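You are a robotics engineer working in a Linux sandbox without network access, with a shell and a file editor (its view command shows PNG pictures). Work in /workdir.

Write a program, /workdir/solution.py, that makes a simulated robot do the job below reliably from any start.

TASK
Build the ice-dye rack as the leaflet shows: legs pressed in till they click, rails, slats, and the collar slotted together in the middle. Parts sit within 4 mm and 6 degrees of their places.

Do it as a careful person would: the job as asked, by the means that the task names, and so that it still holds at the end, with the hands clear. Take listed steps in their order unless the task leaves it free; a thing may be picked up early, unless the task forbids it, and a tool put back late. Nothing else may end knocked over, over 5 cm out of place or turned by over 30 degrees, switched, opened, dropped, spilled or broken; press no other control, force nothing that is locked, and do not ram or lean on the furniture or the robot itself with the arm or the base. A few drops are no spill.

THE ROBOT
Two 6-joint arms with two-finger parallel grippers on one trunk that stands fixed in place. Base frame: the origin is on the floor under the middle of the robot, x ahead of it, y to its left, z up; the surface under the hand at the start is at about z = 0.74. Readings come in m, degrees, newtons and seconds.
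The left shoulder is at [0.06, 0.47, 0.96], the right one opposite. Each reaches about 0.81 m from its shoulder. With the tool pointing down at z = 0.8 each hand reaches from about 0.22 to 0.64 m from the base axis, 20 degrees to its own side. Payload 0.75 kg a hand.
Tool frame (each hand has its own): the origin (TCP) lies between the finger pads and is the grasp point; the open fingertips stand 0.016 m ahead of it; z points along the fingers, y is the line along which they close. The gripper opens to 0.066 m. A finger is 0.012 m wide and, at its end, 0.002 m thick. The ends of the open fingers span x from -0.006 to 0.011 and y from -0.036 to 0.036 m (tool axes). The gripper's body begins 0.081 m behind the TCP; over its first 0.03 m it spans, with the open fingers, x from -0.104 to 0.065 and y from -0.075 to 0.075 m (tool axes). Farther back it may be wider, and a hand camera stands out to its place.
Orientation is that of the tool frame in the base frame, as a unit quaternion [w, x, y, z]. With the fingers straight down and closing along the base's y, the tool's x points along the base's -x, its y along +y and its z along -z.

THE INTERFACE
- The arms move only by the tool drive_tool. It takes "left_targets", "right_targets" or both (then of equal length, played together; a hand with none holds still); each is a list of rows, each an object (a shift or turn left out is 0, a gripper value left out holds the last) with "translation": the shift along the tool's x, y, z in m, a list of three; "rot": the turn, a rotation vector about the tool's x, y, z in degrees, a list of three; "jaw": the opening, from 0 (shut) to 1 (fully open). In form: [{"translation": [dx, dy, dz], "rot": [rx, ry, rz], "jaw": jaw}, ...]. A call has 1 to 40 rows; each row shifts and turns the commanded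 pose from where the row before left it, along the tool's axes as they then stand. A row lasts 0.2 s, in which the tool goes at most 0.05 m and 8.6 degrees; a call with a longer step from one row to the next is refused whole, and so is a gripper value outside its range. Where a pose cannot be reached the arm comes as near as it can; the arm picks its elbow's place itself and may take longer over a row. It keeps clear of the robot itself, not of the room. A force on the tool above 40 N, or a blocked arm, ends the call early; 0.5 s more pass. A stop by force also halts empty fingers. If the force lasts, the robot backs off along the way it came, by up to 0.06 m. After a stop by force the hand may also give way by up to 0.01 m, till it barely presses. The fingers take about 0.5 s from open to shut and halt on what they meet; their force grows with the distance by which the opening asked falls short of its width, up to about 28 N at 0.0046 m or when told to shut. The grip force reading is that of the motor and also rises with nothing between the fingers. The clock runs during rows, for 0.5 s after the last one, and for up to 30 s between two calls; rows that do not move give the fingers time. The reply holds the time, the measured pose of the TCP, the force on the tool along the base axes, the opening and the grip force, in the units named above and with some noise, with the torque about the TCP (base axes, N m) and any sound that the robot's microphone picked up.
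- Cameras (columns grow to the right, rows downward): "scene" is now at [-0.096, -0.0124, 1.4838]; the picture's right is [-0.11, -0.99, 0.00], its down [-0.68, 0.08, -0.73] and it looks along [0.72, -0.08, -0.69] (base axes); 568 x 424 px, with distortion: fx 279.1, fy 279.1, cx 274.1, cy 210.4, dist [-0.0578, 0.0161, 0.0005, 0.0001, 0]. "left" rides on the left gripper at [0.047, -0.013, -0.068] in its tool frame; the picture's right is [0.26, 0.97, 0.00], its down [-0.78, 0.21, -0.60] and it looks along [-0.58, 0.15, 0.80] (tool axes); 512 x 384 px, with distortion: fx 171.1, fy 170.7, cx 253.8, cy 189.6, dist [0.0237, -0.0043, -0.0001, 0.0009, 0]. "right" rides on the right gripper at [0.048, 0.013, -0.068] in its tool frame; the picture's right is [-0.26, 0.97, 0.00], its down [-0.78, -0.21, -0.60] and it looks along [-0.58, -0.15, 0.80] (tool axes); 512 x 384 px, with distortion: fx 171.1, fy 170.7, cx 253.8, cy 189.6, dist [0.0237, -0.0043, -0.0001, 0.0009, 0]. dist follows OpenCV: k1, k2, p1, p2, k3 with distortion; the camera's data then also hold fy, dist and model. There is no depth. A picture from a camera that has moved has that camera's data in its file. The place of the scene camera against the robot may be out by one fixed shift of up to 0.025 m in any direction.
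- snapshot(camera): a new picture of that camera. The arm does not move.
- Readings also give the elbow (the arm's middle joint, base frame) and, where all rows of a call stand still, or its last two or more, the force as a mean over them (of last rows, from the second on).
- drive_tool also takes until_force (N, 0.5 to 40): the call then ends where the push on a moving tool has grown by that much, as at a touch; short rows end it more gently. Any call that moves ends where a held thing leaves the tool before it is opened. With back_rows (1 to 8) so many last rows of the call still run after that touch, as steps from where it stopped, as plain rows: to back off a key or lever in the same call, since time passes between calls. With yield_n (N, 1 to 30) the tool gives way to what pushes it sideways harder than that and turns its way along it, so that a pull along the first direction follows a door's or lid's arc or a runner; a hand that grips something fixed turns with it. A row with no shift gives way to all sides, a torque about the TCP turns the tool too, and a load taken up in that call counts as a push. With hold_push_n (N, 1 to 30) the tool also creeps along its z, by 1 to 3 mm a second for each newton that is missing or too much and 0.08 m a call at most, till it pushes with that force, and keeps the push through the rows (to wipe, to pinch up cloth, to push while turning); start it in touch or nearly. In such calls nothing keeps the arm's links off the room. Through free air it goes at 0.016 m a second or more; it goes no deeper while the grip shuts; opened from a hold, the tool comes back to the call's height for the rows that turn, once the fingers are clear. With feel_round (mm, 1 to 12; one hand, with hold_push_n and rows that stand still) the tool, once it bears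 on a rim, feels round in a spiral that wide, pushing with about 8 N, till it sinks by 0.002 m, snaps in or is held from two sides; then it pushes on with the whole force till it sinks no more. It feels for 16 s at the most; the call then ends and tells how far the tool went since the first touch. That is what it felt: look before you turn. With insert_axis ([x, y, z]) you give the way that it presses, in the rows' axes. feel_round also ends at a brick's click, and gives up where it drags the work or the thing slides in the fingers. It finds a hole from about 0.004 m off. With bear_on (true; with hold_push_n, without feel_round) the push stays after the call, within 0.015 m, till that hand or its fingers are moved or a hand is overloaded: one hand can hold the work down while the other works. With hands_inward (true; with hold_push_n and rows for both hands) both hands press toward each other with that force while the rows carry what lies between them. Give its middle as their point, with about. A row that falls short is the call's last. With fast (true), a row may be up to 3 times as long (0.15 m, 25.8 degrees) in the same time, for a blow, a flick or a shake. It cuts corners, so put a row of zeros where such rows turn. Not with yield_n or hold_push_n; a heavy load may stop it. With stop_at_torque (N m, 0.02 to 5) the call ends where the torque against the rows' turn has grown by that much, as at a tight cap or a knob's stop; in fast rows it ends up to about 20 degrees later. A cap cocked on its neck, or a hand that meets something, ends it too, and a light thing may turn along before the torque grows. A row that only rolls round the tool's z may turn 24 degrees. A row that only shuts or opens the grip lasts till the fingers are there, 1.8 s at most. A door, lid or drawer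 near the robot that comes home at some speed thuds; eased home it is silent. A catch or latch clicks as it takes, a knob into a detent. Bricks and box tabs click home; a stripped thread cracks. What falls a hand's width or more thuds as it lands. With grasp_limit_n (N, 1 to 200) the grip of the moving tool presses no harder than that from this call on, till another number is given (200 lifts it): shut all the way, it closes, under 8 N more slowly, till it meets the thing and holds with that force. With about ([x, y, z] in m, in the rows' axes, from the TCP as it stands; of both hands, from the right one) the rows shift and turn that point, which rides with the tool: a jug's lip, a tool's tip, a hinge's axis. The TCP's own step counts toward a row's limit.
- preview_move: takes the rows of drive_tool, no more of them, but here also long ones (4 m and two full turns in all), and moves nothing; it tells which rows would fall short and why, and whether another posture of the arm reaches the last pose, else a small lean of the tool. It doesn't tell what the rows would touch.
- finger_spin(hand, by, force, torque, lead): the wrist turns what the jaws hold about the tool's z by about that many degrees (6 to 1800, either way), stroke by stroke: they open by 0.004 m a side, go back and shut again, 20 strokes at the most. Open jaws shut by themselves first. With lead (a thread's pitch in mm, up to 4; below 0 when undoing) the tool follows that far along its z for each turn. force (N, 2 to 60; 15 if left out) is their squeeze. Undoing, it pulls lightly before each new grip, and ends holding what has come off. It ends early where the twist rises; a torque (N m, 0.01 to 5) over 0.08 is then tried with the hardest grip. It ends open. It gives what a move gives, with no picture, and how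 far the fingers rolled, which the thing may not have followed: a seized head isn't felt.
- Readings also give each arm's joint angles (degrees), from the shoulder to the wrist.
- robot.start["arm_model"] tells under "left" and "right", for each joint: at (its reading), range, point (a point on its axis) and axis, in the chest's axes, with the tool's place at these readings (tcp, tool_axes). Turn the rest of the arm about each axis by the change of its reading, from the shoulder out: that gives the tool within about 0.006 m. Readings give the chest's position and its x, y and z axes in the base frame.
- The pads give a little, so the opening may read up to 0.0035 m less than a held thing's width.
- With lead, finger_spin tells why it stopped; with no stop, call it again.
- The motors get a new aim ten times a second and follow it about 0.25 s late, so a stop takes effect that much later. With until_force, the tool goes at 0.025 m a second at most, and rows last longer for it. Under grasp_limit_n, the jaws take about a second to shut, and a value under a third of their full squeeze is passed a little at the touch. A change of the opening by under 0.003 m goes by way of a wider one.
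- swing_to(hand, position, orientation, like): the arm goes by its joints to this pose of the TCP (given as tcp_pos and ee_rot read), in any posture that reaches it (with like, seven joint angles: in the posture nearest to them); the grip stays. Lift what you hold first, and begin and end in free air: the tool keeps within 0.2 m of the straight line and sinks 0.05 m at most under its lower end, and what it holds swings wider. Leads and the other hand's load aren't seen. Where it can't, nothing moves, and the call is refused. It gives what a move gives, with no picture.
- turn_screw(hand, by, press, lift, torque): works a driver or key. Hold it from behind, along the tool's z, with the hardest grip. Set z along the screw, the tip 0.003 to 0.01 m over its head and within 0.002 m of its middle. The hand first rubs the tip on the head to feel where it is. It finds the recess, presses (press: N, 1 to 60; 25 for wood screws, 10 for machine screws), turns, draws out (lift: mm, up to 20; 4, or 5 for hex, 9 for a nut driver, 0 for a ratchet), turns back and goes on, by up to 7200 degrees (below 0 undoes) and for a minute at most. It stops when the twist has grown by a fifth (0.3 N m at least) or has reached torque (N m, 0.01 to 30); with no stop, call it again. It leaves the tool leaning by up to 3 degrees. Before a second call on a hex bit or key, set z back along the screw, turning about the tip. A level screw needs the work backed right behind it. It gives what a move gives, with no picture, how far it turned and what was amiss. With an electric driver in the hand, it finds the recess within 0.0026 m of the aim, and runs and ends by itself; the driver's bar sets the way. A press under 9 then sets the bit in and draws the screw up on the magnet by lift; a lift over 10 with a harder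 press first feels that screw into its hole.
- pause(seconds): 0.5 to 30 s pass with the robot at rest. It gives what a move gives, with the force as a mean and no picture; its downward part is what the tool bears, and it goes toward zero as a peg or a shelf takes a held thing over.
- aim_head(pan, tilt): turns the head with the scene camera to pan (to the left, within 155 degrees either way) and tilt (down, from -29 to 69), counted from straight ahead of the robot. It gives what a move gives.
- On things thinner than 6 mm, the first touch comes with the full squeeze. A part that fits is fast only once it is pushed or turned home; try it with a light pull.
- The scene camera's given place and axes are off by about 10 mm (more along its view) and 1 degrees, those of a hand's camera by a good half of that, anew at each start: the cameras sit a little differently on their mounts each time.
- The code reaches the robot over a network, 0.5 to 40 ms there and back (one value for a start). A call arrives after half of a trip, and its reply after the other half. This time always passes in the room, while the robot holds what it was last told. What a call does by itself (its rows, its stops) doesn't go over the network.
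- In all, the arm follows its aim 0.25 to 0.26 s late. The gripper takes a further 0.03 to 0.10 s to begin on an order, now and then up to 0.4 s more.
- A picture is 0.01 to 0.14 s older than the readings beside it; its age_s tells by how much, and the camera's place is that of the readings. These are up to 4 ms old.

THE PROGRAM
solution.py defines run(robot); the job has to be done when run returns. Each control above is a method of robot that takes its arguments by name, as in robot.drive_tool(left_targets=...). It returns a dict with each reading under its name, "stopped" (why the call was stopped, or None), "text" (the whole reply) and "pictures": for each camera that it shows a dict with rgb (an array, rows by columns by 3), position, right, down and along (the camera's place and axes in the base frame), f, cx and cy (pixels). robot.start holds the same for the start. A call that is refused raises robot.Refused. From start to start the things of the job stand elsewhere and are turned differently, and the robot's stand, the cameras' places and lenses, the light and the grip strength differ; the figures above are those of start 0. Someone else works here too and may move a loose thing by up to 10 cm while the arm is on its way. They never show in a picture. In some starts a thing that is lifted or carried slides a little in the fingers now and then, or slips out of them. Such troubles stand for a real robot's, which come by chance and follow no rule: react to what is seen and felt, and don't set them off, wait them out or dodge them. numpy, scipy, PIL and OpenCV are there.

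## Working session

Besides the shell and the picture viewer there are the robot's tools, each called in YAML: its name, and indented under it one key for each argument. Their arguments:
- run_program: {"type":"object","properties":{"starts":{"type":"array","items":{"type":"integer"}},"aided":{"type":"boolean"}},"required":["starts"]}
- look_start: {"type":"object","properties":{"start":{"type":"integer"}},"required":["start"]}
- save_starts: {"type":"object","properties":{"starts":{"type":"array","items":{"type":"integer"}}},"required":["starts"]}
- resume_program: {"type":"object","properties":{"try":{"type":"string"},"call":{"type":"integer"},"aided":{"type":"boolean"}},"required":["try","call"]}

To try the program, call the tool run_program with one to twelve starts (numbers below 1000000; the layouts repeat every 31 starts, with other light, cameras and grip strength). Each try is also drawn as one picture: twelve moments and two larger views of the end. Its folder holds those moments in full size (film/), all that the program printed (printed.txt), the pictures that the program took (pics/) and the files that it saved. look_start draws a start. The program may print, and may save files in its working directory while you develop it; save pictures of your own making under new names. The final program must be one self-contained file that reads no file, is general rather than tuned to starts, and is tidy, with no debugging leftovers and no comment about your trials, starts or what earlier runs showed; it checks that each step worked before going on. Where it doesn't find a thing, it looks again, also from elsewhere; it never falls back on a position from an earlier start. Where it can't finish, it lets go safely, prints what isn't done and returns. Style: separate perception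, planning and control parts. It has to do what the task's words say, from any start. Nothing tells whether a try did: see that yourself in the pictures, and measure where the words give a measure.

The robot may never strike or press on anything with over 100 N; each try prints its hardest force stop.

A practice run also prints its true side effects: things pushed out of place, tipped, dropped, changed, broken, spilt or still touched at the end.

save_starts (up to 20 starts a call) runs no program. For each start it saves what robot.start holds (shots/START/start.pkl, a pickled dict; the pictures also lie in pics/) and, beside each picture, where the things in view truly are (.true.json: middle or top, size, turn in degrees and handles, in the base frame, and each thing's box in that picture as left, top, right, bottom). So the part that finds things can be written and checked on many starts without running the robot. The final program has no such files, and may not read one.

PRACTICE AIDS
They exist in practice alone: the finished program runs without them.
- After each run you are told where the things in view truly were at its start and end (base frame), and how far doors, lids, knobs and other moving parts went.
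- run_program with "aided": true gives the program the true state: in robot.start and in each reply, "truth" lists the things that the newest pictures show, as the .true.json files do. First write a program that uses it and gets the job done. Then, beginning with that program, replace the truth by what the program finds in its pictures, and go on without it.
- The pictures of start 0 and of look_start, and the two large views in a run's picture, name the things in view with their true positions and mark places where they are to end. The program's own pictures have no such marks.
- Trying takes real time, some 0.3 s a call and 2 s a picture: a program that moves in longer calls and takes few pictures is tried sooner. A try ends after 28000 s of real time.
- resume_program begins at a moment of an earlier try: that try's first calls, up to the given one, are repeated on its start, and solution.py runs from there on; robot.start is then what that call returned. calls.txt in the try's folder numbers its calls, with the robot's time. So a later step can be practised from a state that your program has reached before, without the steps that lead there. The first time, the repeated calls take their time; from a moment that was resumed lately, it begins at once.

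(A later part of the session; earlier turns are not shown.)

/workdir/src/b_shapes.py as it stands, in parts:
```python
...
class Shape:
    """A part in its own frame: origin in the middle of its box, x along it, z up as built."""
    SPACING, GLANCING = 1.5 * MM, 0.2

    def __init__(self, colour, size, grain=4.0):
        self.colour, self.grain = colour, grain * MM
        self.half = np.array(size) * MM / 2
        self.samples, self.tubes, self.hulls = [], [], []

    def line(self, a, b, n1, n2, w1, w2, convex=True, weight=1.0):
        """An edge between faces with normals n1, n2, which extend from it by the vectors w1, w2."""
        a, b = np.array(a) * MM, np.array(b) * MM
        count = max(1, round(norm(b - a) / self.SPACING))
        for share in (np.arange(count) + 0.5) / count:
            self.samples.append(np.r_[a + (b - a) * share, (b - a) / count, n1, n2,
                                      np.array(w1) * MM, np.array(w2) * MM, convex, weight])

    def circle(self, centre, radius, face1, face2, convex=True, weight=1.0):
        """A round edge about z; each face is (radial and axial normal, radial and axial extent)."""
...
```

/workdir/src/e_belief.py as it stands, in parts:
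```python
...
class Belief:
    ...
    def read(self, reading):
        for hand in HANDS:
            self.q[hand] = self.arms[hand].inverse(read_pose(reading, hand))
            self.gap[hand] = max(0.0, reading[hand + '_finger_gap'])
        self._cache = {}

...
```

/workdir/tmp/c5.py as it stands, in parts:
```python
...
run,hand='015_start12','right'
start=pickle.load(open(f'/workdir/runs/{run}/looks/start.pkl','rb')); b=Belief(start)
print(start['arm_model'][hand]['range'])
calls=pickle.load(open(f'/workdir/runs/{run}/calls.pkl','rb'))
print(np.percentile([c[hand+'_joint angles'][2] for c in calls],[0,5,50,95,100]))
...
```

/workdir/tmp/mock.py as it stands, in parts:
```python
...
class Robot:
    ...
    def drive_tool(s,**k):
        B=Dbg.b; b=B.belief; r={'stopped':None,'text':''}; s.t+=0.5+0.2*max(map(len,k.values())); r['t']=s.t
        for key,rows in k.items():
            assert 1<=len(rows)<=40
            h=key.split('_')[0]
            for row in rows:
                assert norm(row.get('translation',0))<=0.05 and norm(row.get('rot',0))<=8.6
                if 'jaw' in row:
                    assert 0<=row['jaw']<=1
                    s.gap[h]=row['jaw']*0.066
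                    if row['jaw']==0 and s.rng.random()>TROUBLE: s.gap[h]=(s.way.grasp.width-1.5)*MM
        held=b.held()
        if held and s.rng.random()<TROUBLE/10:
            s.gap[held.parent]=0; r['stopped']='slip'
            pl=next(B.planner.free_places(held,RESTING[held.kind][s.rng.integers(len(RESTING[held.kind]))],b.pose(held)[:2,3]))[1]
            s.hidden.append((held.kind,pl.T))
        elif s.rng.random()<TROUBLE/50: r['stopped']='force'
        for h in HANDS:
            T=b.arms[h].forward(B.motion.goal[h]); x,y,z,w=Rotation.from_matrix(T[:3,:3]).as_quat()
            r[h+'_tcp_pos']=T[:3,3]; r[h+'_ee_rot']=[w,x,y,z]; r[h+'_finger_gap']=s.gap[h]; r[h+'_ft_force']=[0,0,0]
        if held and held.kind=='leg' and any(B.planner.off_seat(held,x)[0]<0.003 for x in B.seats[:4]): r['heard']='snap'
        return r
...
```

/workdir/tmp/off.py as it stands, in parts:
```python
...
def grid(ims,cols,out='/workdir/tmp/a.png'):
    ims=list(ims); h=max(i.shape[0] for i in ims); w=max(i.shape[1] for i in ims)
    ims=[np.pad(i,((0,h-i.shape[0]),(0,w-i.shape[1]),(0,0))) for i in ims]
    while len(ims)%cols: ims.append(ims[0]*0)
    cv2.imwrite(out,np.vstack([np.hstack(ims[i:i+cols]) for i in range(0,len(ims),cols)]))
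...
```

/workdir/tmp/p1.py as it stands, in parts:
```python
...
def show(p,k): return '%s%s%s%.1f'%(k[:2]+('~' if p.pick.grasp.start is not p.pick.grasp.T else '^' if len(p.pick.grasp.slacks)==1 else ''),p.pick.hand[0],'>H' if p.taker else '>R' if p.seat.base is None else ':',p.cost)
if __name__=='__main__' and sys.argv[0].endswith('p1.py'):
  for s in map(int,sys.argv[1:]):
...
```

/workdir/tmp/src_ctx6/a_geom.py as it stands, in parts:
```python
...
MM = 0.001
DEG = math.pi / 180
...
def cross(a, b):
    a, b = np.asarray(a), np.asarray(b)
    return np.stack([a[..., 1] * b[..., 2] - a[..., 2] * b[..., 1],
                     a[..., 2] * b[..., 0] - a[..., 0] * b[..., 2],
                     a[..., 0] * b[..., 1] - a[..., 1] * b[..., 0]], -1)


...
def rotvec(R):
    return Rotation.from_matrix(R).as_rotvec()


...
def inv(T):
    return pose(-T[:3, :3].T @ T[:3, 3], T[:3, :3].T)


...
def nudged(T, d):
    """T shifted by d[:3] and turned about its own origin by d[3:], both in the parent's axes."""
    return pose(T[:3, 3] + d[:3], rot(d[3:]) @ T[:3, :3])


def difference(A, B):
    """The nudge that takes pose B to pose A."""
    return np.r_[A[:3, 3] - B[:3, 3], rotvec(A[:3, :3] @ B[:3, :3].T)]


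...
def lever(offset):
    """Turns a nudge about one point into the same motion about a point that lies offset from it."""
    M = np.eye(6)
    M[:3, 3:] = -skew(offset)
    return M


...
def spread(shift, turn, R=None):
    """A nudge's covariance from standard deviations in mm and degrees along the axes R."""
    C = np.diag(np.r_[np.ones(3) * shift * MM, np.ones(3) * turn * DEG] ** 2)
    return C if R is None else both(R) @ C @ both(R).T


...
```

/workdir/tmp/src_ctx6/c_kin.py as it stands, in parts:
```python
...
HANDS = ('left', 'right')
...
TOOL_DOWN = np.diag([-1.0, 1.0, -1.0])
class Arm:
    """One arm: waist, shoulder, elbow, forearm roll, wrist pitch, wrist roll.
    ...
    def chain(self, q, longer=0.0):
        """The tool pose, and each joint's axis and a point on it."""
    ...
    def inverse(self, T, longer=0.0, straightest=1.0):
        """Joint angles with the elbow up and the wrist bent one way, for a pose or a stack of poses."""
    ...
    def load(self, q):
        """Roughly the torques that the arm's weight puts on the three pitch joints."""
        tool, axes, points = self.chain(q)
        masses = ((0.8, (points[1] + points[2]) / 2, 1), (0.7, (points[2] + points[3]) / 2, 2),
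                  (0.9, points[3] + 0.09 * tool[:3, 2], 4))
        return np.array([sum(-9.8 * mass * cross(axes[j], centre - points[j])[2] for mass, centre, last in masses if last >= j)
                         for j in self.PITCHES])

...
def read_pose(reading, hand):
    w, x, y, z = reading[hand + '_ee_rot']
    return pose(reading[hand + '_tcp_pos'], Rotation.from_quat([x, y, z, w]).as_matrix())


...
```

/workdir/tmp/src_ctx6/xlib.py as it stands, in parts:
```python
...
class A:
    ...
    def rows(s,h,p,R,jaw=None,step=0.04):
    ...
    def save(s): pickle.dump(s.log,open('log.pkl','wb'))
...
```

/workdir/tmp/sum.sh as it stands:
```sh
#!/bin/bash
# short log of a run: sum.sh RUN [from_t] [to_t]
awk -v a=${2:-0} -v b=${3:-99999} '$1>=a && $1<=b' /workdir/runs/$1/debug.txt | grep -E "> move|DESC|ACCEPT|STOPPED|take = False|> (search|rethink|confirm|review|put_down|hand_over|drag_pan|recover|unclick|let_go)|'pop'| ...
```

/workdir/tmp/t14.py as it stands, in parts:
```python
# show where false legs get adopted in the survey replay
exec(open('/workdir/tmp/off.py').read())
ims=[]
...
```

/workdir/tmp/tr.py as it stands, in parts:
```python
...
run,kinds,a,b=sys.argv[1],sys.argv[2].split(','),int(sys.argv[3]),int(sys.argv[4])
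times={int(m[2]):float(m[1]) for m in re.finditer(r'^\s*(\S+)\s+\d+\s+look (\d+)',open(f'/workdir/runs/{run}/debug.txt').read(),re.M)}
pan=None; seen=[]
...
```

```bash
cd /workdir; sed -i 's/SPACING, GLANCING = 1.5 \* MM, 0.2$/SPACING, GLANCING = 1.5 * MM, 0.25/' src/b_shapes.py; cat > tmp/seg.sh <<'EOF'
#!/bin/bash
awk -v a=$2 -v b=$3 '$1>=a && $1<=b' /workdir/runs/$1/debug.txt | sed -E 's/^ *([0-9.]+) +[0-9]+ +/\1 /; s/ +/ /g; s/\[ /[/g' | cut -c1-${4:-130}
EOF
chmod +x tmp/seg.sh; tmp/seg.sh 017_start43 396 435
```

```text
396.6 look 66 right pa1:0.73/0.4 d[0.2 0.3 0.2] [-0.1 -0. 0.1] sl12:0.98/1.0 d[0.8 0.8 0.6] [0.1 0.1 0.3] ra2:0.81/0.5 ra3:0.88/1.
396.6 < release = 
396.6 ACCEPT? sl12 [-0.6 -2.4 -0. ] 2.5 mm 0.2 deg
396.6 < move = True
396.6 > move plan c1.5 sl13 l[site [-26.3 0. 14.9] lean -30 open 34 c0.3] -> l[site [-26.3 0. 14.9] lean -30 open 23 c0.9] seat(sl
402.1 > take sl13 l[site [-26.3 0. 14.9] lean -30 open 34 c0.3]
404.6 look 67 left sl13:0.98/0.9 d[1. -0.9 -0.5] [0.1 0.2 -0. ] pa1:0.79/0.1 d[1. -0.5 -1.4] [0.1 0.1 -0.1] le17:0.76/0.1 sl14:0.9
406.1 look 68 left sl13:0.87/0.9 d[0.2 -0. -0.1] [0. -0.1 -0.1] pa1:0.94/0.1 d[0.1 0.1 -0. ] [0. -0.1 -0.1] sl14:0.97/0.7 sl11:0.9
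406.9 steer z792.0 err [1.2 -0.8 -1.6] [-0.2 0.6 0.2] F [1.1 -1.1 2.6]
407.7 steer z789.5 err [1.1 -0.9 -1.4] [-0.1 0.6 0.2] F [1.7 -1.5 1.5]
408.5 steer z783.0 err [-0.6 -1. -0.7] [-0.4 0.1 -0.1] F [1.4 -0.9 1.8]
409.2 steer z777.3 err [-3.1 -0.1 -3.1] [-0. 0.6 -0.2] F [-2.4 1.5 2. ]
410.0 steer z775.5 err [-3.2 0.2 -2.7] [0.1 0.6 0.1] F [-2.1 2. 2.3]
411.1 < grip left 0 = 10.8
411.1 < take = True
412.7 > deliver sl13 seat(slat -36 0)
412.7 > lower sl13 l[site [-29. 0. 12.2] lean -29 open 23 c1.0] seat(slat -36 0) [0. -0. 0. -0. -0. 0.]
415.4 look 69 left pa1:0.74/0.4 d[0.3 0.2 0.2] [-0.1 -0. -0.1] sl12:0.90/0.7 ra2:0.77/0.5 ra3:0.85/0.6 le20:0.86/0.3
416.7 look 70 left pa1:0.74/0.3 d[0. 0. -0.3] [-0.1 0. -0. ] sl12:0.87/0.6 d[-0.2 0.1 -0.1] [-0.4 0.3 0. ] ra2:0.79/0.5 ra3:0.92/0
417.6 steer z862.0 err [2.3 0.9 -4. ] [0.5 0.1 0.2] F [-2.9 8. 0.8]
418.3 steer z854.9 err [2.6 -0.5 0. ] [0.1 0.1 -0.1] F [0.7 -0.6 2.4]
419.3 steer z853.6 err [1.6 -1.2 -0.3] [-0.1 -0.2 0.2] F [-1.9 4.2 1.2]
420.0 steer z853.4 err [1.6 -1.3 -0.3] [-0.1 -0.2 -0. ] F [1. -0.6 1.3]
420.8 steer z853.2 err [1.9 -1.4 -0.5] [-0.2 -0.4 -0.2] F [1.4 -4.3 8.1]
421.5 steer z853.0 err [1.9 -1.4 -0.1] [-0.2 -0.5 -0.2] F [0.6 0.7 5.8]
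422.3 steer z850.1 err [2. -1.5 2.7] [-0. -0.4 -0.1] F [0.8 0.1 7.5]
423.1 steer z847.1 err [2. -1.6 5.7] [-0.2 -0.4 -0.2] F [-1.7 5.2 8.4]
423.8 steer z846.6 err [2.4 -1.8 6.1] [-0.4 -0.5 -0. ] F [-1.5 1.7 14.7]
423.8 DESCENDED False h 10.4 beside 3.2 []
425.5 < lower = False
425.5 > lower sl13 l[site [-29. 0. 12.2] lean -29 open 23 c1.0] seat(slat -36 0) [0. 0. 0. -0. -0. -0.]
427.3 look 71 left pa1:0.72/0.4 d[-0.1 -0.6 0.2] [0. -0. -0.] sl12:0.89/0.7 ra2:0.77/0.5 ra3:0.89/0.6 le20:0.85/0.3
428.5 look 72 left pa1:0.70/0.3 d[0. -0.1 0. ] [0. 0. -0.] sl12:0.86/0.6 d[0. -0.1 -0. ] [-0.1 -0. 0.1] ra2:0.72/0.5 ra3:0.89/0.4 
429.6 steer z861.1 err [3.7 -1.2 -8.1] [0.1 -0.1 0.2] F [5.8 -9.4 6.1]
430.4 steer z853.6 err [3.8 -1.7 -0.7] [0. -0.4 0.2] F [1.7 -2.9 6.8]
431.1 steer z853.1 err [4.1 -1.9 -0.2] [-0. -0.5 -0. ] F [0.9 -3.3 9.1]
431.9 steer z853.2 err [4.2 -1.8 -0.2] [-0.3 -0.5 -0.1] F [4. -3.9 10.2]
432.6 steer z853.2 err [4.2 -1.9 -0.2] [-0.3 -0.5 0. ] F [-1. 6.3 5.7]
433.4 steer z850.3 err [4.2 -1.9 2.7] [-0.4 -0.5 0.1] F [0.5 4.5 7.6]
434.1 steer z847.3 err [4.3 -2. 5.7] [-0.5 -0.5 0.3] F [-4.6 16.3 6.8]
434.1 DESCENDED False h 10.7 beside 5.1 []
```

```bash
cd /workdir; cat > tmp/lag.py <<'EOF'
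exec(open('/workdir/tmp/off.py').read())
def series(run):
    start=pickle.load(open(f'/workdir/runs/{run}/looks/start.pkl','rb')); calls=pickle.load(open(f'/workdir/runs/{run}/calls.pkl','rb')); out={}
    for h in HANDS:
        arm=Arm(start,h); rows=[]
        for c in calls:
            q=arm.inverse(read_pose(c,h)); rows.append(np.r_[c['t'],h in c['rows'] and c['rows'][h],q,arm.inverse(c['aim'][h]),c['goal'][h],c[h+'_tcp_pos'],c[h+'_ft_force'],arm.load(q)])
        out[h]=np.array(rows)
    return out
if __name__=='__main__' and sys.argv[0].endswith('lag.py'):
  for run in sys.argv[1:]:
    for h,r in series(run).items():
        q,cmd=r[:,2:8]/DEG,r[:,8:14]/DEG; dq=np.diff(q,axis=0,prepend=q[:1]); lag=cmd-q; txt=''
        for j in range(6):
            for s in (-1,1):
                m=(r[:,1]>0)&(dq[:,j]*s>0.25)&(r[:,22]>0.8)
                txt+=' %+.2f(%.2f)'%(np.median(lag[m,j]),np.subtract(*np.percentile(lag[m,j],[84,16]))/2)
            txt+=' |'
        print(run[-7:],h[0],txt)
EOF
python3 tmp/lag.py 017_start35 017_start40 017_start41 017_start43 015_start10 015_start12 015_start9 015_start14; ls runs | tail -14
```

```text
start35 l  -0.22(0.11) +0.02(0.20) | -1.73(0.46) +0.58(0.19) | -0.20(0.48) +0.38(0.28) | +0.43(0.45) +0.38(0.27) | -0.31(0.27) +0.09(0.36) | -0.27(0.24) -0.26(0.39) |
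start35 r  +0.02(0.14) +0.22(0.09) | -1.45(0.42) +0.58(0.24) | -0.45(0.34) +0.45(0.29) | -0.22(0.41) -0.41(0.43) | -0.31(0.29) +0.17(0.33) | +0.14(0.27) +0.26(0.35) |
start40 l  -0.11(0.18) +0.27(0.13) | -1.60(1.28) +0.05(0.35) | -0.26(0.27) +0.46(0.14) | -0.80(0.28) -0.39(0.27) | -0.55(0.25) -0.06(0.26) | +0.05(0.33) +0.31(0.33) |
start40 r  -0.17(0.09) +0.20(0.09) | -1.87(0.82) +0.30(0.22) | -0.02(0.31) +0.72(0.25) | -0.18(0.32) +0.06(0.36) | -0.43(0.25) -0.04(0.31) | -0.08(0.32) +0.24(0.31) |
start41 l  -0.00(0.17) +0.14(0.25) | -1.79(0.82) +0.16(0.30) | +0.43(0.73) +0.83(0.52) | -0.30(0.55) -0.08(0.62) | -0.66(0.40) -0.12(0.54) | -0.06(0.48) +0.24(0.26) |
start41 r  -0.07(0.28) +0.11(0.19) | -1.47(0.78) +0.75(0.25) | -0.59(0.55) +0.06(0.39) | -0.42(0.37) -0.34(0.43) | -0.28(0.31) +0.17(0.31) | +0.13(0.39) +0.22(0.38) |
start43 l  -0.62(0.15) -0.38(0.12) | -2.46(1.06) -1.04(0.69) | +1.62(1.18) +2.17(0.91) | +0.59(0.29) +0.87(0.39) | -1.03(0.59) -0.70(0.59) | -0.83(0.45) -0.47(0.74) |
start43 r  -0.17(0.21) +0.21(0.20) | -1.71(0.80) +0.16(0.41) | +0.05(0.59) +0.50(0.46) | +0.61(0.36) +0.68(0.59) | -0.35(0.30) +0.21(0.49) | -0.48(0.43) -0.21(0.34) |
start10 l  -0.25(0.12) -0.14(0.07) | -1.51(0.69) +0.47(0.23) | -0.28(0.31) +0.23(0.33) | +0.01(0.36) +0.75(0.65) | -0.58(0.45) +0.20(0.31) | -0.23(0.49) -0.13(0.17) |
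start10 r  +0.09(0.21) +0.24(0.10) | -1.87(0.58) +0.52(0.36) | +0.10(0.43) +0.51(0.43) | -0.69(0.36) -0.49(0.26) | -0.48(0.32) -0.03(0.29) | +0.30(0.30) +0.51(0.32) |
start12 l  -0.02(0.15) +0.09(0.32) | -1.61(1.10) +0.44(0.26) | -0.11(0.58) +0.51(0.42) | -0.13(0.52) +0.05(0.31) | -0.23(0.34) +0.09(0.44) | -0.14(0.27) +0.03(0.39) |
start12 r  -0.24(0.17) +0.03(0.14) | -1.83(1.07) +0.28(0.26) | -0.08(0.53) +0.56(0.43) | +0.13(0.28) +0.29(0.34) | -0.31(0.48) +0.24(0.52) | -0.15(0.26) +0.16(0.27) |
_start9 l  -0.04(0.20) +0.37(0.16) | -1.70(1.05) +0.18(0.23) | -0.29(0.42) +0.29(0.33) | -0.83(0.21) -0.47(0.29) | -0.37(0.18) +0.07(0.34) | +0.13(0.19) +0.43(0.23) |
_start9 r  -0.44(0.18) -0.15(0.19) | -1.72(1.16) +0.35(0.35) | -0.62(0.91) +0.10(0.78) | +0.06(0.27) +0.31(0.23) | -0.18(0.54) +0.21(0.55) | -0.15(0.36) +0.16(0.36) |
start14 l  -0.08(0.14) +0.03(0.32) | -1.57(0.61) +0.53(0.27) | -0.35(0.42) +0.47(0.43) | +0.02(0.50) +0.43(0.44) | -0.45(0.33) +0.22(0.39) | -0.42(0.31) +0.07(0.35) |
start14 r  -0.24(0.16) +0.11(0.09) | -1.83(1.03) +0.56(0.22) | -0.47(0.45) +0.43(0.30) | +0.14(0.27) +0.35(0.45) | -0.28(0.30) +0.11(0.28) | -0.31(0.37) +0.08(0.32) |
014_start14
014_start9
015_start10
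015_start12
015_start14
015_start9
016_start10
016_start12
016_start14
016_start9
017_start35
017_start40
017_start41
017_start43
```

```bash
cd /workdir; cat > tmp/lag2.py <<'EOF'
exec(open('/workdir/tmp/lag.py').read().split("if __name__")[0])
np.set_printoptions(precision=1,suppress=True,linewidth=200)
r=series(sys.argv[1])[sys.argv[2]]
for x in r[(r[:,0]>float(sys.argv[3]))&(r[:,0]<float(sys.argv[4]))]:
    print('%.1f n%d'%(x[0],x[1]),'q',x[2:8]/DEG,'lag',(x[8:14]-x[2:8])/DEG,'pos',x[20:23]*1000)
EOF
python3 tmp/lag2.py 017_start43 left 0 66 | awk 'NR<=8 || NR>=19'; grep -A3 -B12 STOPPED runs/017_start43/debug.txt | cut -c1-250 | sed -E 's/ +/ /g'; grep -n -i "left the tool" -r runs/017_start43/calls.txt | cut -c1-400
```

```text
3.1 n0 q [-52.6  20.1  72.    0.1  88.5 -52.6] lag [-0.   0.  -0.1  0.1  0.1 -0. ] pos [ 337.5  107.5 1010.1]
5.4 n9 q [-11.7  -1.7 102.2  -0.9  78.8   0.4] lag [-0.1 -1.1  1.1  0.8 -0.9 -0.2] pos [ 399.9  396.6 1007.1]
15.2 n6 q [-30.7  -4.  112.7  -0.9  70.4 -30.5] lag [-0.8 -0.3  0.4  0.8 -0.7 -1. ] pos [338.7 301.6 967.4]
21.2 n7 q [-22.5  15.9  93.7   7.   58.3 -24.1] lag [-0.3  1.  -0.8  0.9 -0.3 -0.6] pos [496.8 311.7 937.1]
28.1 n9 q [-48.2  31.5  67.9   8.1  69.4 -29.8] lag [-0.3  0.7 -0.2  0.4 -0.2 -0.1] pos [441.2  83.3 941.2]
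33.2 n12 q [-11.7  -1.  102.1  -0.6  80.5   1.2] lag [-0.6 -1.5  0.9  0.8 -0.1 -0.5] pos [ 395.7  398.7 1003.6]
37.9 n0 q [-11.7  -1.2 102.3  -0.6  80.5   1.2] lag [-0.6 -1.3  0.7  0.8 -0.1 -0.5] pos [ 394.8  398.8 1003.8]
39.4 n0 q [-11.7  -1.2 102.3  -0.6  80.5   1.2] lag [-0.6 -1.3  0.7  0.8 -0.1 -0.5] pos [ 394.7  398.8 1003.8]
51.7 n1 q [-11.6  -1.4 102.4  -0.6  80.4   1.3] lag [-0.7 -1.2  0.6  0.8 -0.1 -0.6] pos [ 394.5  399.4 1004.1]
52.6 n0 q [-11.6  -1.4 102.4  -0.6  80.4   1.3] lag [-0.7 -1.2  0.6  0.8 -0.1 -0.6] pos [ 394.5  399.4 1004.2]
54.2 n0 q [-11.6  -1.4 102.4  -0.6  80.4   1.2] lag [-0.7 -1.2  0.6  0.8 -0.1 -0.6] pos [ 394.5  399.3 1004.2]
57.4 n0 q [-11.6  -1.4 102.4  -0.6  80.4   1.4] lag [-0.7 -1.2  0.6  0.8 -0.1 -0.7] pos [ 394.5  399.3 1004.2]
59.6 n0 q [-11.6  -1.4 102.4  -0.6  80.4   1.4] lag [-0.7 -1.2  0.6  0.8 -0.1 -0.7] pos [ 394.4  399.3 1004.3]
62.6 n12 q [-37.1  19.1 109.7   1.2  52.   53.5] lag [-0.6 -0.3  1.1  0.6 -0.2 -0.5] pos [369.2 240.6 835.8]
64.3 n4 q [-36.6  25.  110.5   0.8  45.3  54.2] lag [-0.3 -0.5  1.7  0.7 -0.8 -0.6] pos [372.7 240.2 792.9]
65.2 n1 q [-36.5  25.5 111.2   0.3  44.1  54.7] lag [-0.4 -0.3  1.4  0.8 -0.6 -0.9] pos [370.8 241.3 787.1]
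65.9 n1 q [-36.5  26.  111.9   0.4  42.9  54.7] lag [-0.5 -0.2  1.1  1.1 -0.2 -1.2] pos [368.9 242.6 781. ]
 41.2 22 steer z798.4 err [2. 0.4 5.9] [ 0.5 -0.6 -0.1] F [0.1 0.1 1.6]
 41.9 22 steer z793.4 err [-0.5 -1.6 -2.3] [-0.2 0. -0.2] F [-1.6 -2.2 2.5]
 42.7 22 steer z786.2 err [-2. -2.7 -3.3] [-0.8 0.4 -0. ] F [-3.1 -3.7 2. ]
 43.4 22 steer z784.4 err [-0.9 -1. -1.5] [-0.3 0.1 0.4] F [-1.7 -3.7 0.8]
 44.4 22 < grip right 0 = 9.2
 44.4 22 < take = True
 45.9 22 > deliver sh8 seat(short wall 406 -380)
 45.9 22 > lower sh8 r[site [ 1.9 0. 17. ] lean 0 open 32 c0.0] seat(short wall 406 -380) [ 0. -0. 0. 0. -0. 0.]
 48.7 22 look 10 right pa1:0.75/0.2 d[ 0.6 -0.9 -0.4] [-0. -0.1 -0. ] sh8:0.81/0.4 d[-2.2 -0.5 36. ] [ 0.3 -7.2 -0.4] lo4:0.93/0.5 lo5:0.91/0.4 sh7:0.86/0.2
 48.7 22 < lower = False
 48.7 22 < move = True
 48.7 22 > search
 49.8 22 STOPPED stopped in row 2 (right hand): the held thing left the tool; the commanded pose is now the measured one
 49.8 22 > recover
 51.7 22 < grip left 78 = 66
 52.6 22 < grip right 12 = 12
```

```bash
cd /workdir; cat > tmp/lag3.py <<'EOF'
exec(open('/workdir/tmp/lag.py').read().split("if __name__")[0])
MID=np.array([0,-0.65,0.1,0,-0.1,0])*DEG; SW=np.array([0.15,1.05,0.35,0.17,0.2,0.17])*DEG
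allr=[]
for run in sys.argv[1:]:
    start=pickle.load(open(f'/workdir/runs/{run}/looks/start.pkl','rb')); calls=pickle.load(open(f'/workdir/runs/{run}/calls.pkl','rb'))
    for h in HANDS:
        arm=Arm(start,h); D=np.eye(4); P=spread(3,0.5); p0=read_pose(start,h)[:3,3]; goal=arm.inverse(read_pose(start,h)); qo=goal; e0=[];e1=[]; side=np.zeros(6); first=None
        for c in calls:
            q=arm.inverse(read_pose(c,h)); dg=c['goal'][h]-goal; goal=c['goal'][h]; dq=q-qo; qo=q
            side=(side+dg/(0.5*DEG)).clip(-1,1)
            if c['stopped']: P=spread(5,1); p0=read_pose(c,h)[:3,3]; continue
            n=c['rows'].get(h,0)
            if n<3 or np.abs(dg).max()<1.5*DEG: continue
            T,axes,pts=arm.chain(q); J=np.vstack([cross(axes,T[:3,3]-pts).T,axes.T])
            L=lever(T[:3,3]-p0); P=L@P@L.T+spread(0.1,0.02); p0=T[:3,3]
            r0=arm.inverse(c['aim'][h])-q-MID-SW*side; r=arm.inverse(D@c['aim'][h])-q-MID-SW*side
            if dg[1]>0.5*DEG and n<=5: e0.append(J@r0); e1.append(J@r); allr.append(np.r_[r/DEG,dg/DEG])
            if n>=5:
                sd=np.array([.15,.3+.6*(side[1]<0),.35,.3,.3,.3])*DEG; H=np.linalg.inv(J)
                K=P@H.T@np.linalg.inv(H@P@H.T+np.diag(sd**2+(SW*(1-np.abs(side)))**2)); d=-K@r; P=P-K@H@P
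                A=D@c['aim'][h]; D=nudged(A,d)@inv(c['aim'][h])
        f=lambda e:(np.sqrt((np.array(e)**2).mean(0))/np.r_[[MM]*3,[DEG]*3]).round(1)
        A=read_pose(start,h); x,y,z,w=Rotation.from_matrix((D@A)[:3,:3]).as_quat()
        print(run[-7:],h[0],len(e0),f(e0),'->',f(e1),' D at start',(difference(D@A,A)/np.r_[[MM]*3,[DEG]*3]).round(1),'off straight down',(rotvec((D@A)[:3,:3]@TOOL_DOWN.T)/DEG).round(1))
allr=np.array(allr); print('mean resid',allr[:,:6].mean(0),'sd',allr[:,:6].std(0))
EOF
python3 tmp/lag3.py 017_start35 017_start40 017_start41 017_start43
```

```text
start35 l 24 [1.4 1.5 4.5 0.6 0.3 0.2] -> [1.3 1.2 4.5 0.5 0.3 0.2]  D at start [ 0.1  0.7  3.4 -0.8 -0.1 -0.1] off straight down [-0.3  0.2 -0.2]
start35 r 18 [0.8 1.1 1.8 0.5 0.2 0.2] -> [1.3 1.  3.  0.4 0.3 0.2]  D at start [ 0.   0.1  2.5  0.5 -0.1 -0.1] off straight down [0.  0.3 0. ]
start40 l 7 [1.9 2.  3.8 0.7 0.4 0.3] -> [2.1 0.9 3.1 0.3 0.4 0.2]  D at start [-0.5 -0.5  2.   0.4 -0.1  0. ] off straight down [0.4 0.2 0.1]
start40 r 37 [1.3 1.4 1.5 0.3 0.3 0.2] -> [0.8 1.2 2.3 0.3 0.3 0.2]  D at start [ 1.2  0.6  0.9  0.4 -0.2  0. ] off straight down [0.  0.2 0.2]
start41 l 15 [1.1 2.  2.1 0.3 0.2 0.2] -> [2.1 1.4 3.9 0.5 0.4 0.2]  D at start [ 0.2 -2.1  3.  -0.3 -0.5 -0.1] off straight down [ 0.  -0.  -0.2]
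start41 r 22 [2.8 1.6 1.8 0.5 0.3 0.2] -> [1.7 1.6 4.  0.5 0.3 0.2]  D at start [-1.8  0.2  4.   0.7 -0.  -0.1] off straight down [0.2 0.2 0.1]
start43 l 41 [3.3 1.6 4.8 0.3 0.8 0.3] -> [1.7 1.5 5.8 0.5 0.4 0.2]  D at start [ 5.  -1.1  1.1 -0.6  0.6  0.3] off straight down [0.1 1.  0.3]
start43 r 21 [2.6 1.5 2.3 0.4 0.4 0.3] -> [2.5 1.4 3.1 0.4 0.4 0.2]  D at start [-0.5  0.1  0.7  0.1 -0.8 -0.3] off straight down [-0.4 -0.5 -0.2]
mean resid [ 0.   -0.19 -0.14 -0.02 -0.07  0.02] sd [0.14 0.47 0.77 0.27 0.44 0.31]
```

```bash
cd /workdir; tmp/seg.sh 017_start35 536.5 557 80 | grep -v look; for r in 40 41; do tmp/sum.sh 017_start$r | grep -E "^[0-9]+ (D|ACC|> conf|< take|STOP|> search)" | sed -E 's/ACCEPT\? //; s/beside/b/; s/\[\]//; s/\[.snap.\]/S/; s/ +/ /g' | tr '\n' ';'; echo; echo; done
```

```text
536.9 steer z922.4 err [-0.3 0.5 -0.8] [-0.4 0. 0.2] F [2.3 5.5 -1.6]
537.6 steer z919.3 err [-0.7 0.6 -2.8] [-0.3 0.3 0.1] F [5.4 15. -0.6]
538.3 steer z913.5 err [-0.5 0.1 -5.6] [-0.4 0.1 0.1] F [6.9 14.9 -0.9]
539.0 steer z904.8 err [-1. -0.6 -7.1] [-0.3 0.2 0.3] F [5.7 15. -1. ]
539.7 steer z894.7 err [-0.5 0.1 3.9] [0.4 -0.1 -0.2] F [1.9 4.2 0.5]
540.5 steer z891.7 err [-0.3 0.6 6.6] [0.6 -0.2 -0.2] F [-4.6 -9.1 -0.7]
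541.4 bear 2 moved [-1.5 0.3 -2.5] F [-0.6 -1.5 2.4]
542.3 bear 4 moved [-0.2 0. -0.9] F [-1.7 -5.7 8.6]
542.3 DESCENDED False h 18.6 beside 3.4 []
544.5 < lower = False
544.5 > lower sh8 r[site [6.4 -0. 20.1] lean -45 open 32 c1.6] seat(short wall 6
547.9 steer z921.3 err [0.2 -0.6 -5.7] [-0.5 0.3 0.1] F [-0.5 -0.3 -1.6]
548.7 steer z919.3 err [1.2 -0.9 -4.1] [-0.4 -0.1 -0.1] F [4.6 9.1 -0.8]
549.5 steer z915.2 err [0.4 -1.4 -4.8] [-0.4 0.1 -0.3] F [4.8 8.8 0. ]
550.3 steer z910.4 err [0.4 -0.1 -1.7] [-0.3 0. -0.1] F [4.2 10.7 -0.4]
551.0 steer z905.7 err [-0.2 -0.7 -10.3] [-0.4 0.3 0.1] F [5.6 13.2 -1.1]
551.7 steer z892.3 err [0.3 0.6 3.4] [0.2 -0.2 0. ] F [1.9 5. 1.2]
552.4 steer z891.3 err [-0.1 -0.1 -0.3] [0. 0.1 -0.1] F [3.4 7.7 0.3]
553.1 steer z888.0 err [-0.5 0.2 1.2] [0.2 0.1 -0.1] F [2.8 6.6 0.9]
553.9 steer z885.3 err [-0.5 0.7 3.8] [0.3 0.1 0.2] F [1.5 1.5 0.8]
555.7 bear 2 moved [-3.5 -0.7 -8.8] F [-1.8 -4.5 1.6]
556.4 DESCENDED True h -0.3 beside 4.1 []
556.4 < lower = True
556.4 > release sh8 r[site [6.4 -0. 20.1] lean -45 open 32 c1.6] seat(short wall
33 > search;59 D True h 0.7 b 0.5 S;62 le17 [ 0.1 -0.1 0. ] 0.1 mm 0.2 deg;86 D True h 0.7 b 1.1 S;90 le19 [ 0. -0. 0.] 0.0 mm 0.1 deg;114 D True h 0.4 b 0.7 S;117 le18 [ 0. -0.1 0. ] 0.1 mm 0.3 deg;140 D True h -0.4 b 0.5 S;144 le20 [-0. 0. -0.] 0.0 mm 0.1 deg;172 D True h 0.4 b 1.2 ;176 ra3 [ 0.4 -0.3 0. ] 0.5 mm 0.3 deg;200 D True h -0.2 b 1.2 ;203 ra2 [ 0. -0. -0.1] 0.1 mm 0.3 deg;266 D True h 0.3 b 0.6 ;270 sl10 [ 0.1 -0. -0.1] 0.1 mm 0.1 deg;329 D False h 5.8 b 2.4 ;343 D False h 5.7 b 2.8 ;356 D False h 5.7 b 3.8 ;368 D False h 5.5 b 2.9 ;380 D False h 5.1 b 2.1 ;394 D False h 5.3 b 2.0 ;435 D True h 0.1 b 0.7 ;439 sl12 [ 0.1 0.4 -0.1] 0.4 mm 0.0 deg;495 D True h -0.2 b 0.9 ;500 sl11 [-0.4 0.2 -0. ]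 0.4 mm 0.3 deg;512 < take = False;568 D True h -0.6 b 1.2 ;571 sl13 [ 0.2 -0.8 -0.2] 0.8 mm 0.7 deg;597 D True h 2.3 b 0.5 ;601 sl14 [ 0.3 -1. -0. ] 1.1 mm 0.4 deg;633 D True h 2.5 b 0.7 ;637 lo4 [-2. 0.5 -0.1] 2.1 mm 0.2 deg;637 > confirm lo4 seat(long wall 0 -46) 0.4;660 D True h 2.1 b 0.9 ;663 lo5 [-0.5 -0.5 0.1] 0.7 mm 0.1 deg;696 D True h 1.5 b 1.7 ;700 sh8 [-5.8 -2.9 -3.8] 7.5 mm 9.3 deg;700 > confirm sh8 seat(short wall 66 0) 0.4;731 D True h 1.6 b 1.5 ;735 sh7 [-2.8 -0.7 0.1] 2.9 mm 7.2 deg;735 > confirm sh7 seat(short wall -66 0) 0.4;

32 > search;57 D True h 0.0 b 0.5 S;60 le18 [0. 0. 0.] 0.1 mm 0.1 deg;83 D True h -0.3 b 0.5 S;87 le17 [ 0. -0. 0.] 0.0 mm 0.2 deg;110 D True h 0.4 b 0.5 S;114 le20 [-0. -0. 0.] 0.0 mm 0.1 deg;142 D True h 0.1 b 0.3 S;146 le19 [-0. -0. 0.1] 0.1 mm 0.1 deg;188 D True h -0.7 b 0.6 ;192 ra2 [-0.1 0.2 -0.2] 0.3 mm 0.4 deg;218 D True h 0.4 b 1.0 ;221 ra3 [0.5 0.3 0.2] 0.6 mm 0.1 deg;259 D True h 0.1 b 1.6 ;262 sl13 [ 0.5 1.3 -0. ] 1.4 mm 0.3 deg;286 D True h 0.4 b 1.5 ;289 sl10 [ 0.3 2. -0. ] 2.1 mm 0.2 deg;316 D True h 0.1 b 1.2 ;320 sl12 [ 0.1 0.8 -0.1] 0.8 mm 0.3 deg;348 D True h 1.2 b 1.5 ;352 sl14 [0.2 3.2 0.2] 3.2 mm 0.6 deg;352 > confirm sl14 seat(slat 0 0) 0.4;358 > confirm sl10 seat(slat -36 0) 2;385 < take = False;386 < take = False;386 > search;429 D True h -0.8 b 2.5 ;433 sl14 [ 0.1 -1.5 0.1] 1.5 mm 0.3 deg;458 D True h 0.2 b 1.8 ;462 sl10 [ 0.1 0.3 -0. ] 0.3 mm 0.2 deg;470 < take = False;470 > search;509 D True h -0.7 b 1.2 ;513 sl11 [ 0.4 -0.3 -0. ] 0.5 mm 0.3 deg;549 D True h 1.6 b 0.7 ;552 lo4 [ 0.3 0.6 -0.1] 0.7 mm 1.4 deg;586 D True h 2.7 b 0.3 ;590 lo5 [-0. 0.5 -0.2] 0.5 mm 0.2 deg;632 D True h -0.5 b 0.9 ;636 sh7 [ 0.5 1.3 -0.2] 1.4 mm 0.7 deg;665 D True h 0.4 b 1.1 ;669 sh8 [ 0.3 0.9 -0.1] 0.9 mm 0.2 deg;
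```

```bash
cd /workdir; cat > tmp/lag4.py <<'EOF'
exec(open('/workdir/tmp/lag.py').read().split("if __name__")[0])
def free_times(run):
    ts=[]; k=0; mode=None
    for l in open(f'/workdir/runs/{run}/debug.txt'):
        w=l.split()
        if len(w)<4: continue
        if w[2]=='>' and w[3] in('take','lower','release','drag_pan'): mode=w[3]; k=0
        if w[2]=='steer':
            k+=1
            if mode=='take' or (mode=='lower' and k<=3): ts.append(float(w[0]))
    return np.array(ts)
def gather(runs):
    rows=[]
    for i,run in enumerate(runs):
        ft=free_times(run)
        for hi,(h,r) in enumerate(series(run).items()):
            if run.endswith('017_start43') and h=='left': continue
            q,cmd,goal=r[:,2:8]/DEG,r[:,8:14]/DEG,r[:,14:20]/DEG
            for k in range(2,len(r)):
                if 0<r[k,1]<=2 and np.abs(ft-r[k,0]).min()<0.06:
                    rows.append(np.r_[2*i+hi,cmd[k]-q[k-1],q[k]-q[k-1],r[k,26:29],r[k,0]-r[k-1,0],q[k-1]-q[k-2],q[k]])
    return np.array(rows)
if __name__=='__main__' and sys.argv[0].endswith('lag4.py'):
    R=gather(sys.argv[1:]); np.save('tmp/steps.npy',R); print(R.shape); ims=[]
    cols=[(0,0,255),(0,160,0),(255,0,0),(0,160,200),(200,0,200),(200,160,0),(0,0,0),(120,120,120)]
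    for j in range(6):
        im=np.full((420,560,3),255,np.uint8); f=lambda u,d:(int(280+u*110),int(210-d*110))
        for g in np.arange(-2.5,2.6,.5): cv2.line(im,f(g,-3),f(g,3),(225,)*3 if g else (0,0,0)); cv2.line(im,f(-3,g),f(3,g),(225,)*3 if g else (0,0,0))
        cv2.line(im,f(-3,-3),f(3,3),(200,200,255))
        for r in R: cv2.circle(im,f(r[1+j],r[7+j]),2,cols[int(r[0])],-1)
        cv2.putText(im,'joint %d  x=cmd-q_before y=dq grid .5deg'%j,(5,15),0,.5,(0,0,0)); ims.append(im)
    grid(ims,3)
EOF
python3 tmp/lag4.py 017_start35 017_start40 017_start41 017_start43
```

```text
(566, 29)
```

View /workdir/tmp/a.png

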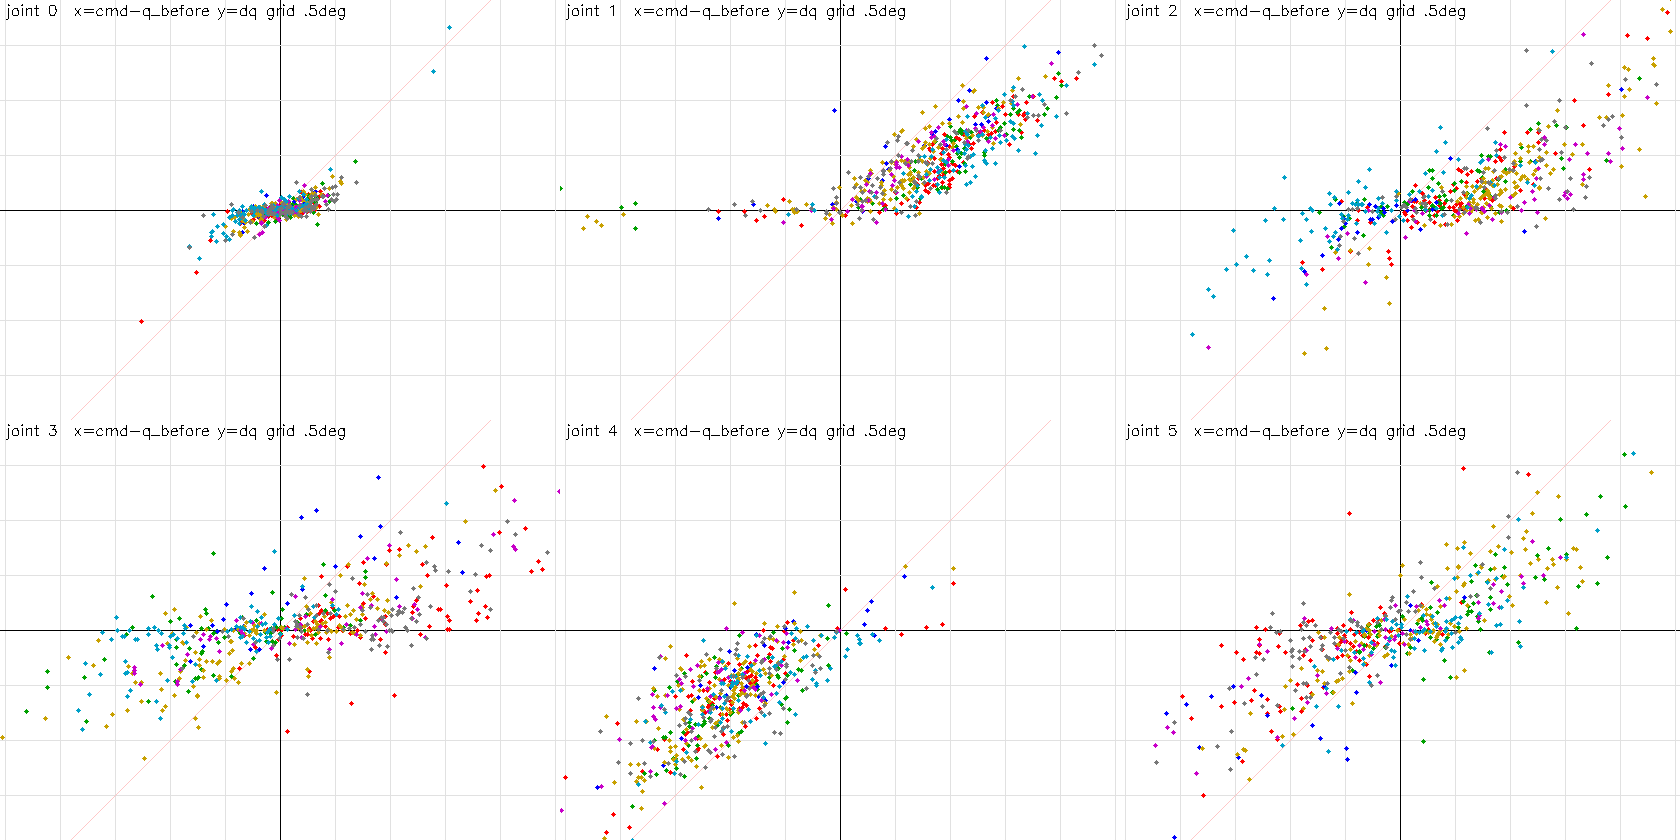

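```bash
cd /workdir; tmp/seg.sh 017_start40 271 344 175 | grep -v "grip\|< "; python3 tmp/tr.py 017_start40 sl 53 68
```

```text
276.1 > take sl12 l[site [49.7 0. 12.9] lean 30 open 34 c0.3]
281.6 look 50 left sl12:0.99/1.0 d[2.4 0.8 1.4] [-0.5 1.2 -0.5] pa1:0.74/0.2 d[3.4 1.1 -0.3] [-0.1 0.1 -0.3] sl11:0.95/0.8 bad sl14:0.98/0.6 le17:0.90/0.4 sl13:0.91/0.7 bad
283.3 look 51 left sl12:0.99/0.8 d[-0.5 -0.2 -0.4] [0.2 0.1 0.2] pa1:0.84/0.2 d[-0.7 -0.4 -0.9] [-0.1 -0.1 0.1] sl11:0.97/0.4 sl14:0.98/0.5 sl13:0.98/0.8 le19:0.62/0.1
284.1 steer z788.9 err [0.2 2.2 -1.9] [0.3 0.2 0.4] F [0.4 1. 1.7]
284.9 steer z785.5 err [-0.1 1.1 -1.4] [0.1 0.1 0.1] F [-0.7 0.9 2.1]
285.6 steer z779.0 err [-1.1 1.5 -1.2] [0.3 0.3 -0.1] F [-1.7 2.5 2.4]
286.3 steer z772.9 err [-0.9 1.2 -0.2] [0.4 -0.2 0.2] F [-2.5 1.3 2.9]
287.0 steer z771.5 err [-1.3 -0.7 -0.9] [-0. 0. -0.1] F [-2.3 1.7 1.5]
289.5 > deliver sl12 seat(slat -36 0)
289.5 > hand_over sl12 plan c2.7 sl12 l[site [-51. 0. 11.9] lean 30 open 0 c0.0] HANDOVER -> r[site [-26.3 0. 14.9] lean -30 open 23 c0.3] seat(slat -36 0)
300.5 steer z981.9 err [0.4 0.4 -2.9] [0.3 0.3 0. ] F [-3.6 3.6 0. ]
300.5 look 52 left pa1:0.74/0.2 d[2.6 0.9 0.3] [-0. 0.2 0.1] ra2:0.86/0.5 ra3:0.89/0.4 le17:0.70/0.2
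300.5 > take sl12 r[site [-26.3 0. 14.9] lean -30 open 32 c0.0]
303.7 look 53 right sl12:0.87/0.8 d[-2.9 1.8 -4.5] [0. 3.5 0.8] pa1:0.86/0.1 d[1.2 1.5 -0.3] [-0. 0.1 0.1] ra3:0.87/0.2 le17:0.77/0.2
305.1 look 54 right sl12:0.60/0.9 d[-0. 0. 1.3] [-0.1 -0.1 -0.2] pa1:0.76/0.2 d[0.3 -0. 0. ] [-0. 0. -0.1] ra2:0.82/0.1 ra3:0.85/0.3 le17:0.65/0.2
305.9 steer z1007.0 err [0.9 -0.4 0.2] [-0.4 -0.2 -0.4] F [1.4 0.7 2.6]
306.6 steer z1000.9 err [-1.1 1. 0.1] [-0.1 0. 0.3] F [1.8 1.2 2.7]
307.4 steer z995.8 err [-1.6 1.4 0.1] [-0.1 0. 0.5] F [0.4 1.6 1.8]
308.1 steer z990.6 err [-0.7 0.9 -3.6] [0.1 0.1 0.1] F [1.7 2.4 1. ]
308.9 steer z986.5 err [-0.3 1.4 -1. ] [0.2 0.1 0.1] F [1.3 1.7 2.4]
316.4 > lower sl12 r[site [25.9 -0. 12.6] lean -30 open 23 c0.4] seat(slat -36 0) [0. 0. 0. -0. 0. 0.]
320.2 look 55 right pa1:0.84/0.3 d[0.7 0.9 -0.1] [-0. -0. -0.] sl10:0.93/0.4 ra2:0.78/0.3 le20:0.74/0.1 ra3:0.91/0.7
321.4 look 56 right pa1:0.73/0.3 d[-0.3 0. 0.1] [-0. -0. 0.1] sl10:0.93/0.7 d[-0.2 -0. 0.1] [-0.5 -0.1 0.3] ra2:0.74/0.3 ra3:0.91/0.6
322.2 steer z865.9 err [0.3 -1.2 0.3] [-0.2 -0. -0.1] F [0.6 0.3 1. ]
322.9 steer z862.9 err [0.5 -1.1 0.1] [-0.1 0.1 0.1] F [1. -0.1 3.2]
323.6 steer z859.9 err [0.4 0. -0.4] [0.1 -0. -0.3] F [1.3 1. 1.6]
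324.4 steer z856.5 err [0.5 0.2 0.8] [0.2 0. -0.3] F [1.2 0.4 2. ]
325.1 steer z853.9 err [0.3 -0.3 0.3] [-0. -0.2 -0.1] F [0.5 0.5 2.8]
325.8 steer z850.9 err [0.6 1.1 2. ] [0.2 -0.2 0.4] F [-0.2 -0.8 4.5]
326.5 steer z847.9 err [0.9 1. 3. ] [0.1 -0.2 0.4] F [-0.5 -1. 6.7]
327.2 steer z846.9 err [1.4 0.7 1.9] [0.4 -0.4 0.4] F [1.8 1.9 6.2]
328.1 steer z843.9 err [1.5 0.6 4.5] [0.3 -0.5 0.2] F [-2.3 -0.9 10.2]
328.8 steer z842.9 err [1.7 0.8 5.4] [0.2 -0.7 0.1] F [-3.3 -1.9 13.7]
329.7 DESCENDED False h 5.8 beside 2.4 []
331.6 > lower sl12 r[site [25.9 -0. 12.6] lean -30 open 23 c0.4] seat(slat -36 0) [0. 0. 0. -0. -0. 0.]
332.9 look 57 right pa1:0.85/0.3 d[-0. 0.3 0. ] [-0. 0. -0.] sl10:0.95/0.4 ra2:0.78/0.3 le20:0.67/0.1 ra3:0.91/0.7
334.1 look 58 right pa1:0.71/0.3 d[0.2 -0. -0. ] [0. 0. -0.] sl10:0.94/0.7 d[0.1 0.1 -0. ] [0. 0. -0.] ra2:0.76/0.3 ra3:0.91/0.6
334.9 steer z865.9 err [1.2 -0.1 0.1] [-0. -0.1 -0.2] F [0.7 1.5 2. ]
335.6 steer z862.9 err [0.7 -0.9 0.1] [0. -0. -0.3] F [0.7 1.1 2.1]
336.3 steer z859.9 err [0.6 -0.5 0.7] [-0.2 -0.1 0. ] F [1. 0.3 1.9]
337.1 steer z856.9 err [0.2 0.9 0.6] [0.1 0. 0.4] F [-0.3 0.8 2.4]
337.8 steer z853.9 err [0.1 0.2 -0.2] [-0.1 0. -0. ] F [1.2 1. 1.8]
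338.5 steer z853.9 err [-0.2 0. -0.7] [-0.1 0. 0.1] F [0.8 1. 1.9]
339.2 steer z850.3 err [-0.7 -0.1 0.9] [-0.1 -0.1 0.2] F [1.5 0.7 2.5]
339.9 steer z847.3 err [-0.2 0.4 2.2] [0. 0.1 0.3] F [-0.9 -0.7 3.8]
340.7 steer z846.9 err [-0.1 0.7 1.5] [0.1 0.1 0.3] F [-0.9 -1. 5.3]
341.4 steer z843.9 err [1.6 0.5 4.6] [0.2 -0.6 -0. ] F [-2.2 -1.8 8.5]
342.1 steer z842.9 err [1.8 0.8 5.5] [0.1 -0.7 0.1] F [-2. -3.3 12.7]
343.1 DESCENDED False h 5.7 beside 2.8 []
53 303.7 sl[-370.   30.    0.] y0.0 t0 sl[-325.   30.    0.] y0.0 t0 sl[-137.  -83.  206.] y91.0 t1 sl[72. -0. 69.] y0.0 t0 sl[-190.   30.    0.] y0.0 t0
55 320.2 sl[ 36.  -2. 118.] y0.0 t4
56 321.4 sl[37. -1. 91.] y0.0 t4
57 332.9 sl[ 36.  -3. 116.] y0.0 t1
58 334.1 sl[36. -2. 90.] y0.0 t1
61 359.6 sl[ 36.  -5. 118.] y0.0 t1
63 371.5 sl[ 33.  -3. 116.] y0.0 t1
64 372.7 sl[34. -1. 91.] y0.0 t1
65 384.1 sl[ 39.  -4. 117.] y0.0 t1
67 401.0 sl[  14. -187.   33.] y90.0 t0
68 407.9 sl[  13. -187.   -6.] y90.0 t0
```

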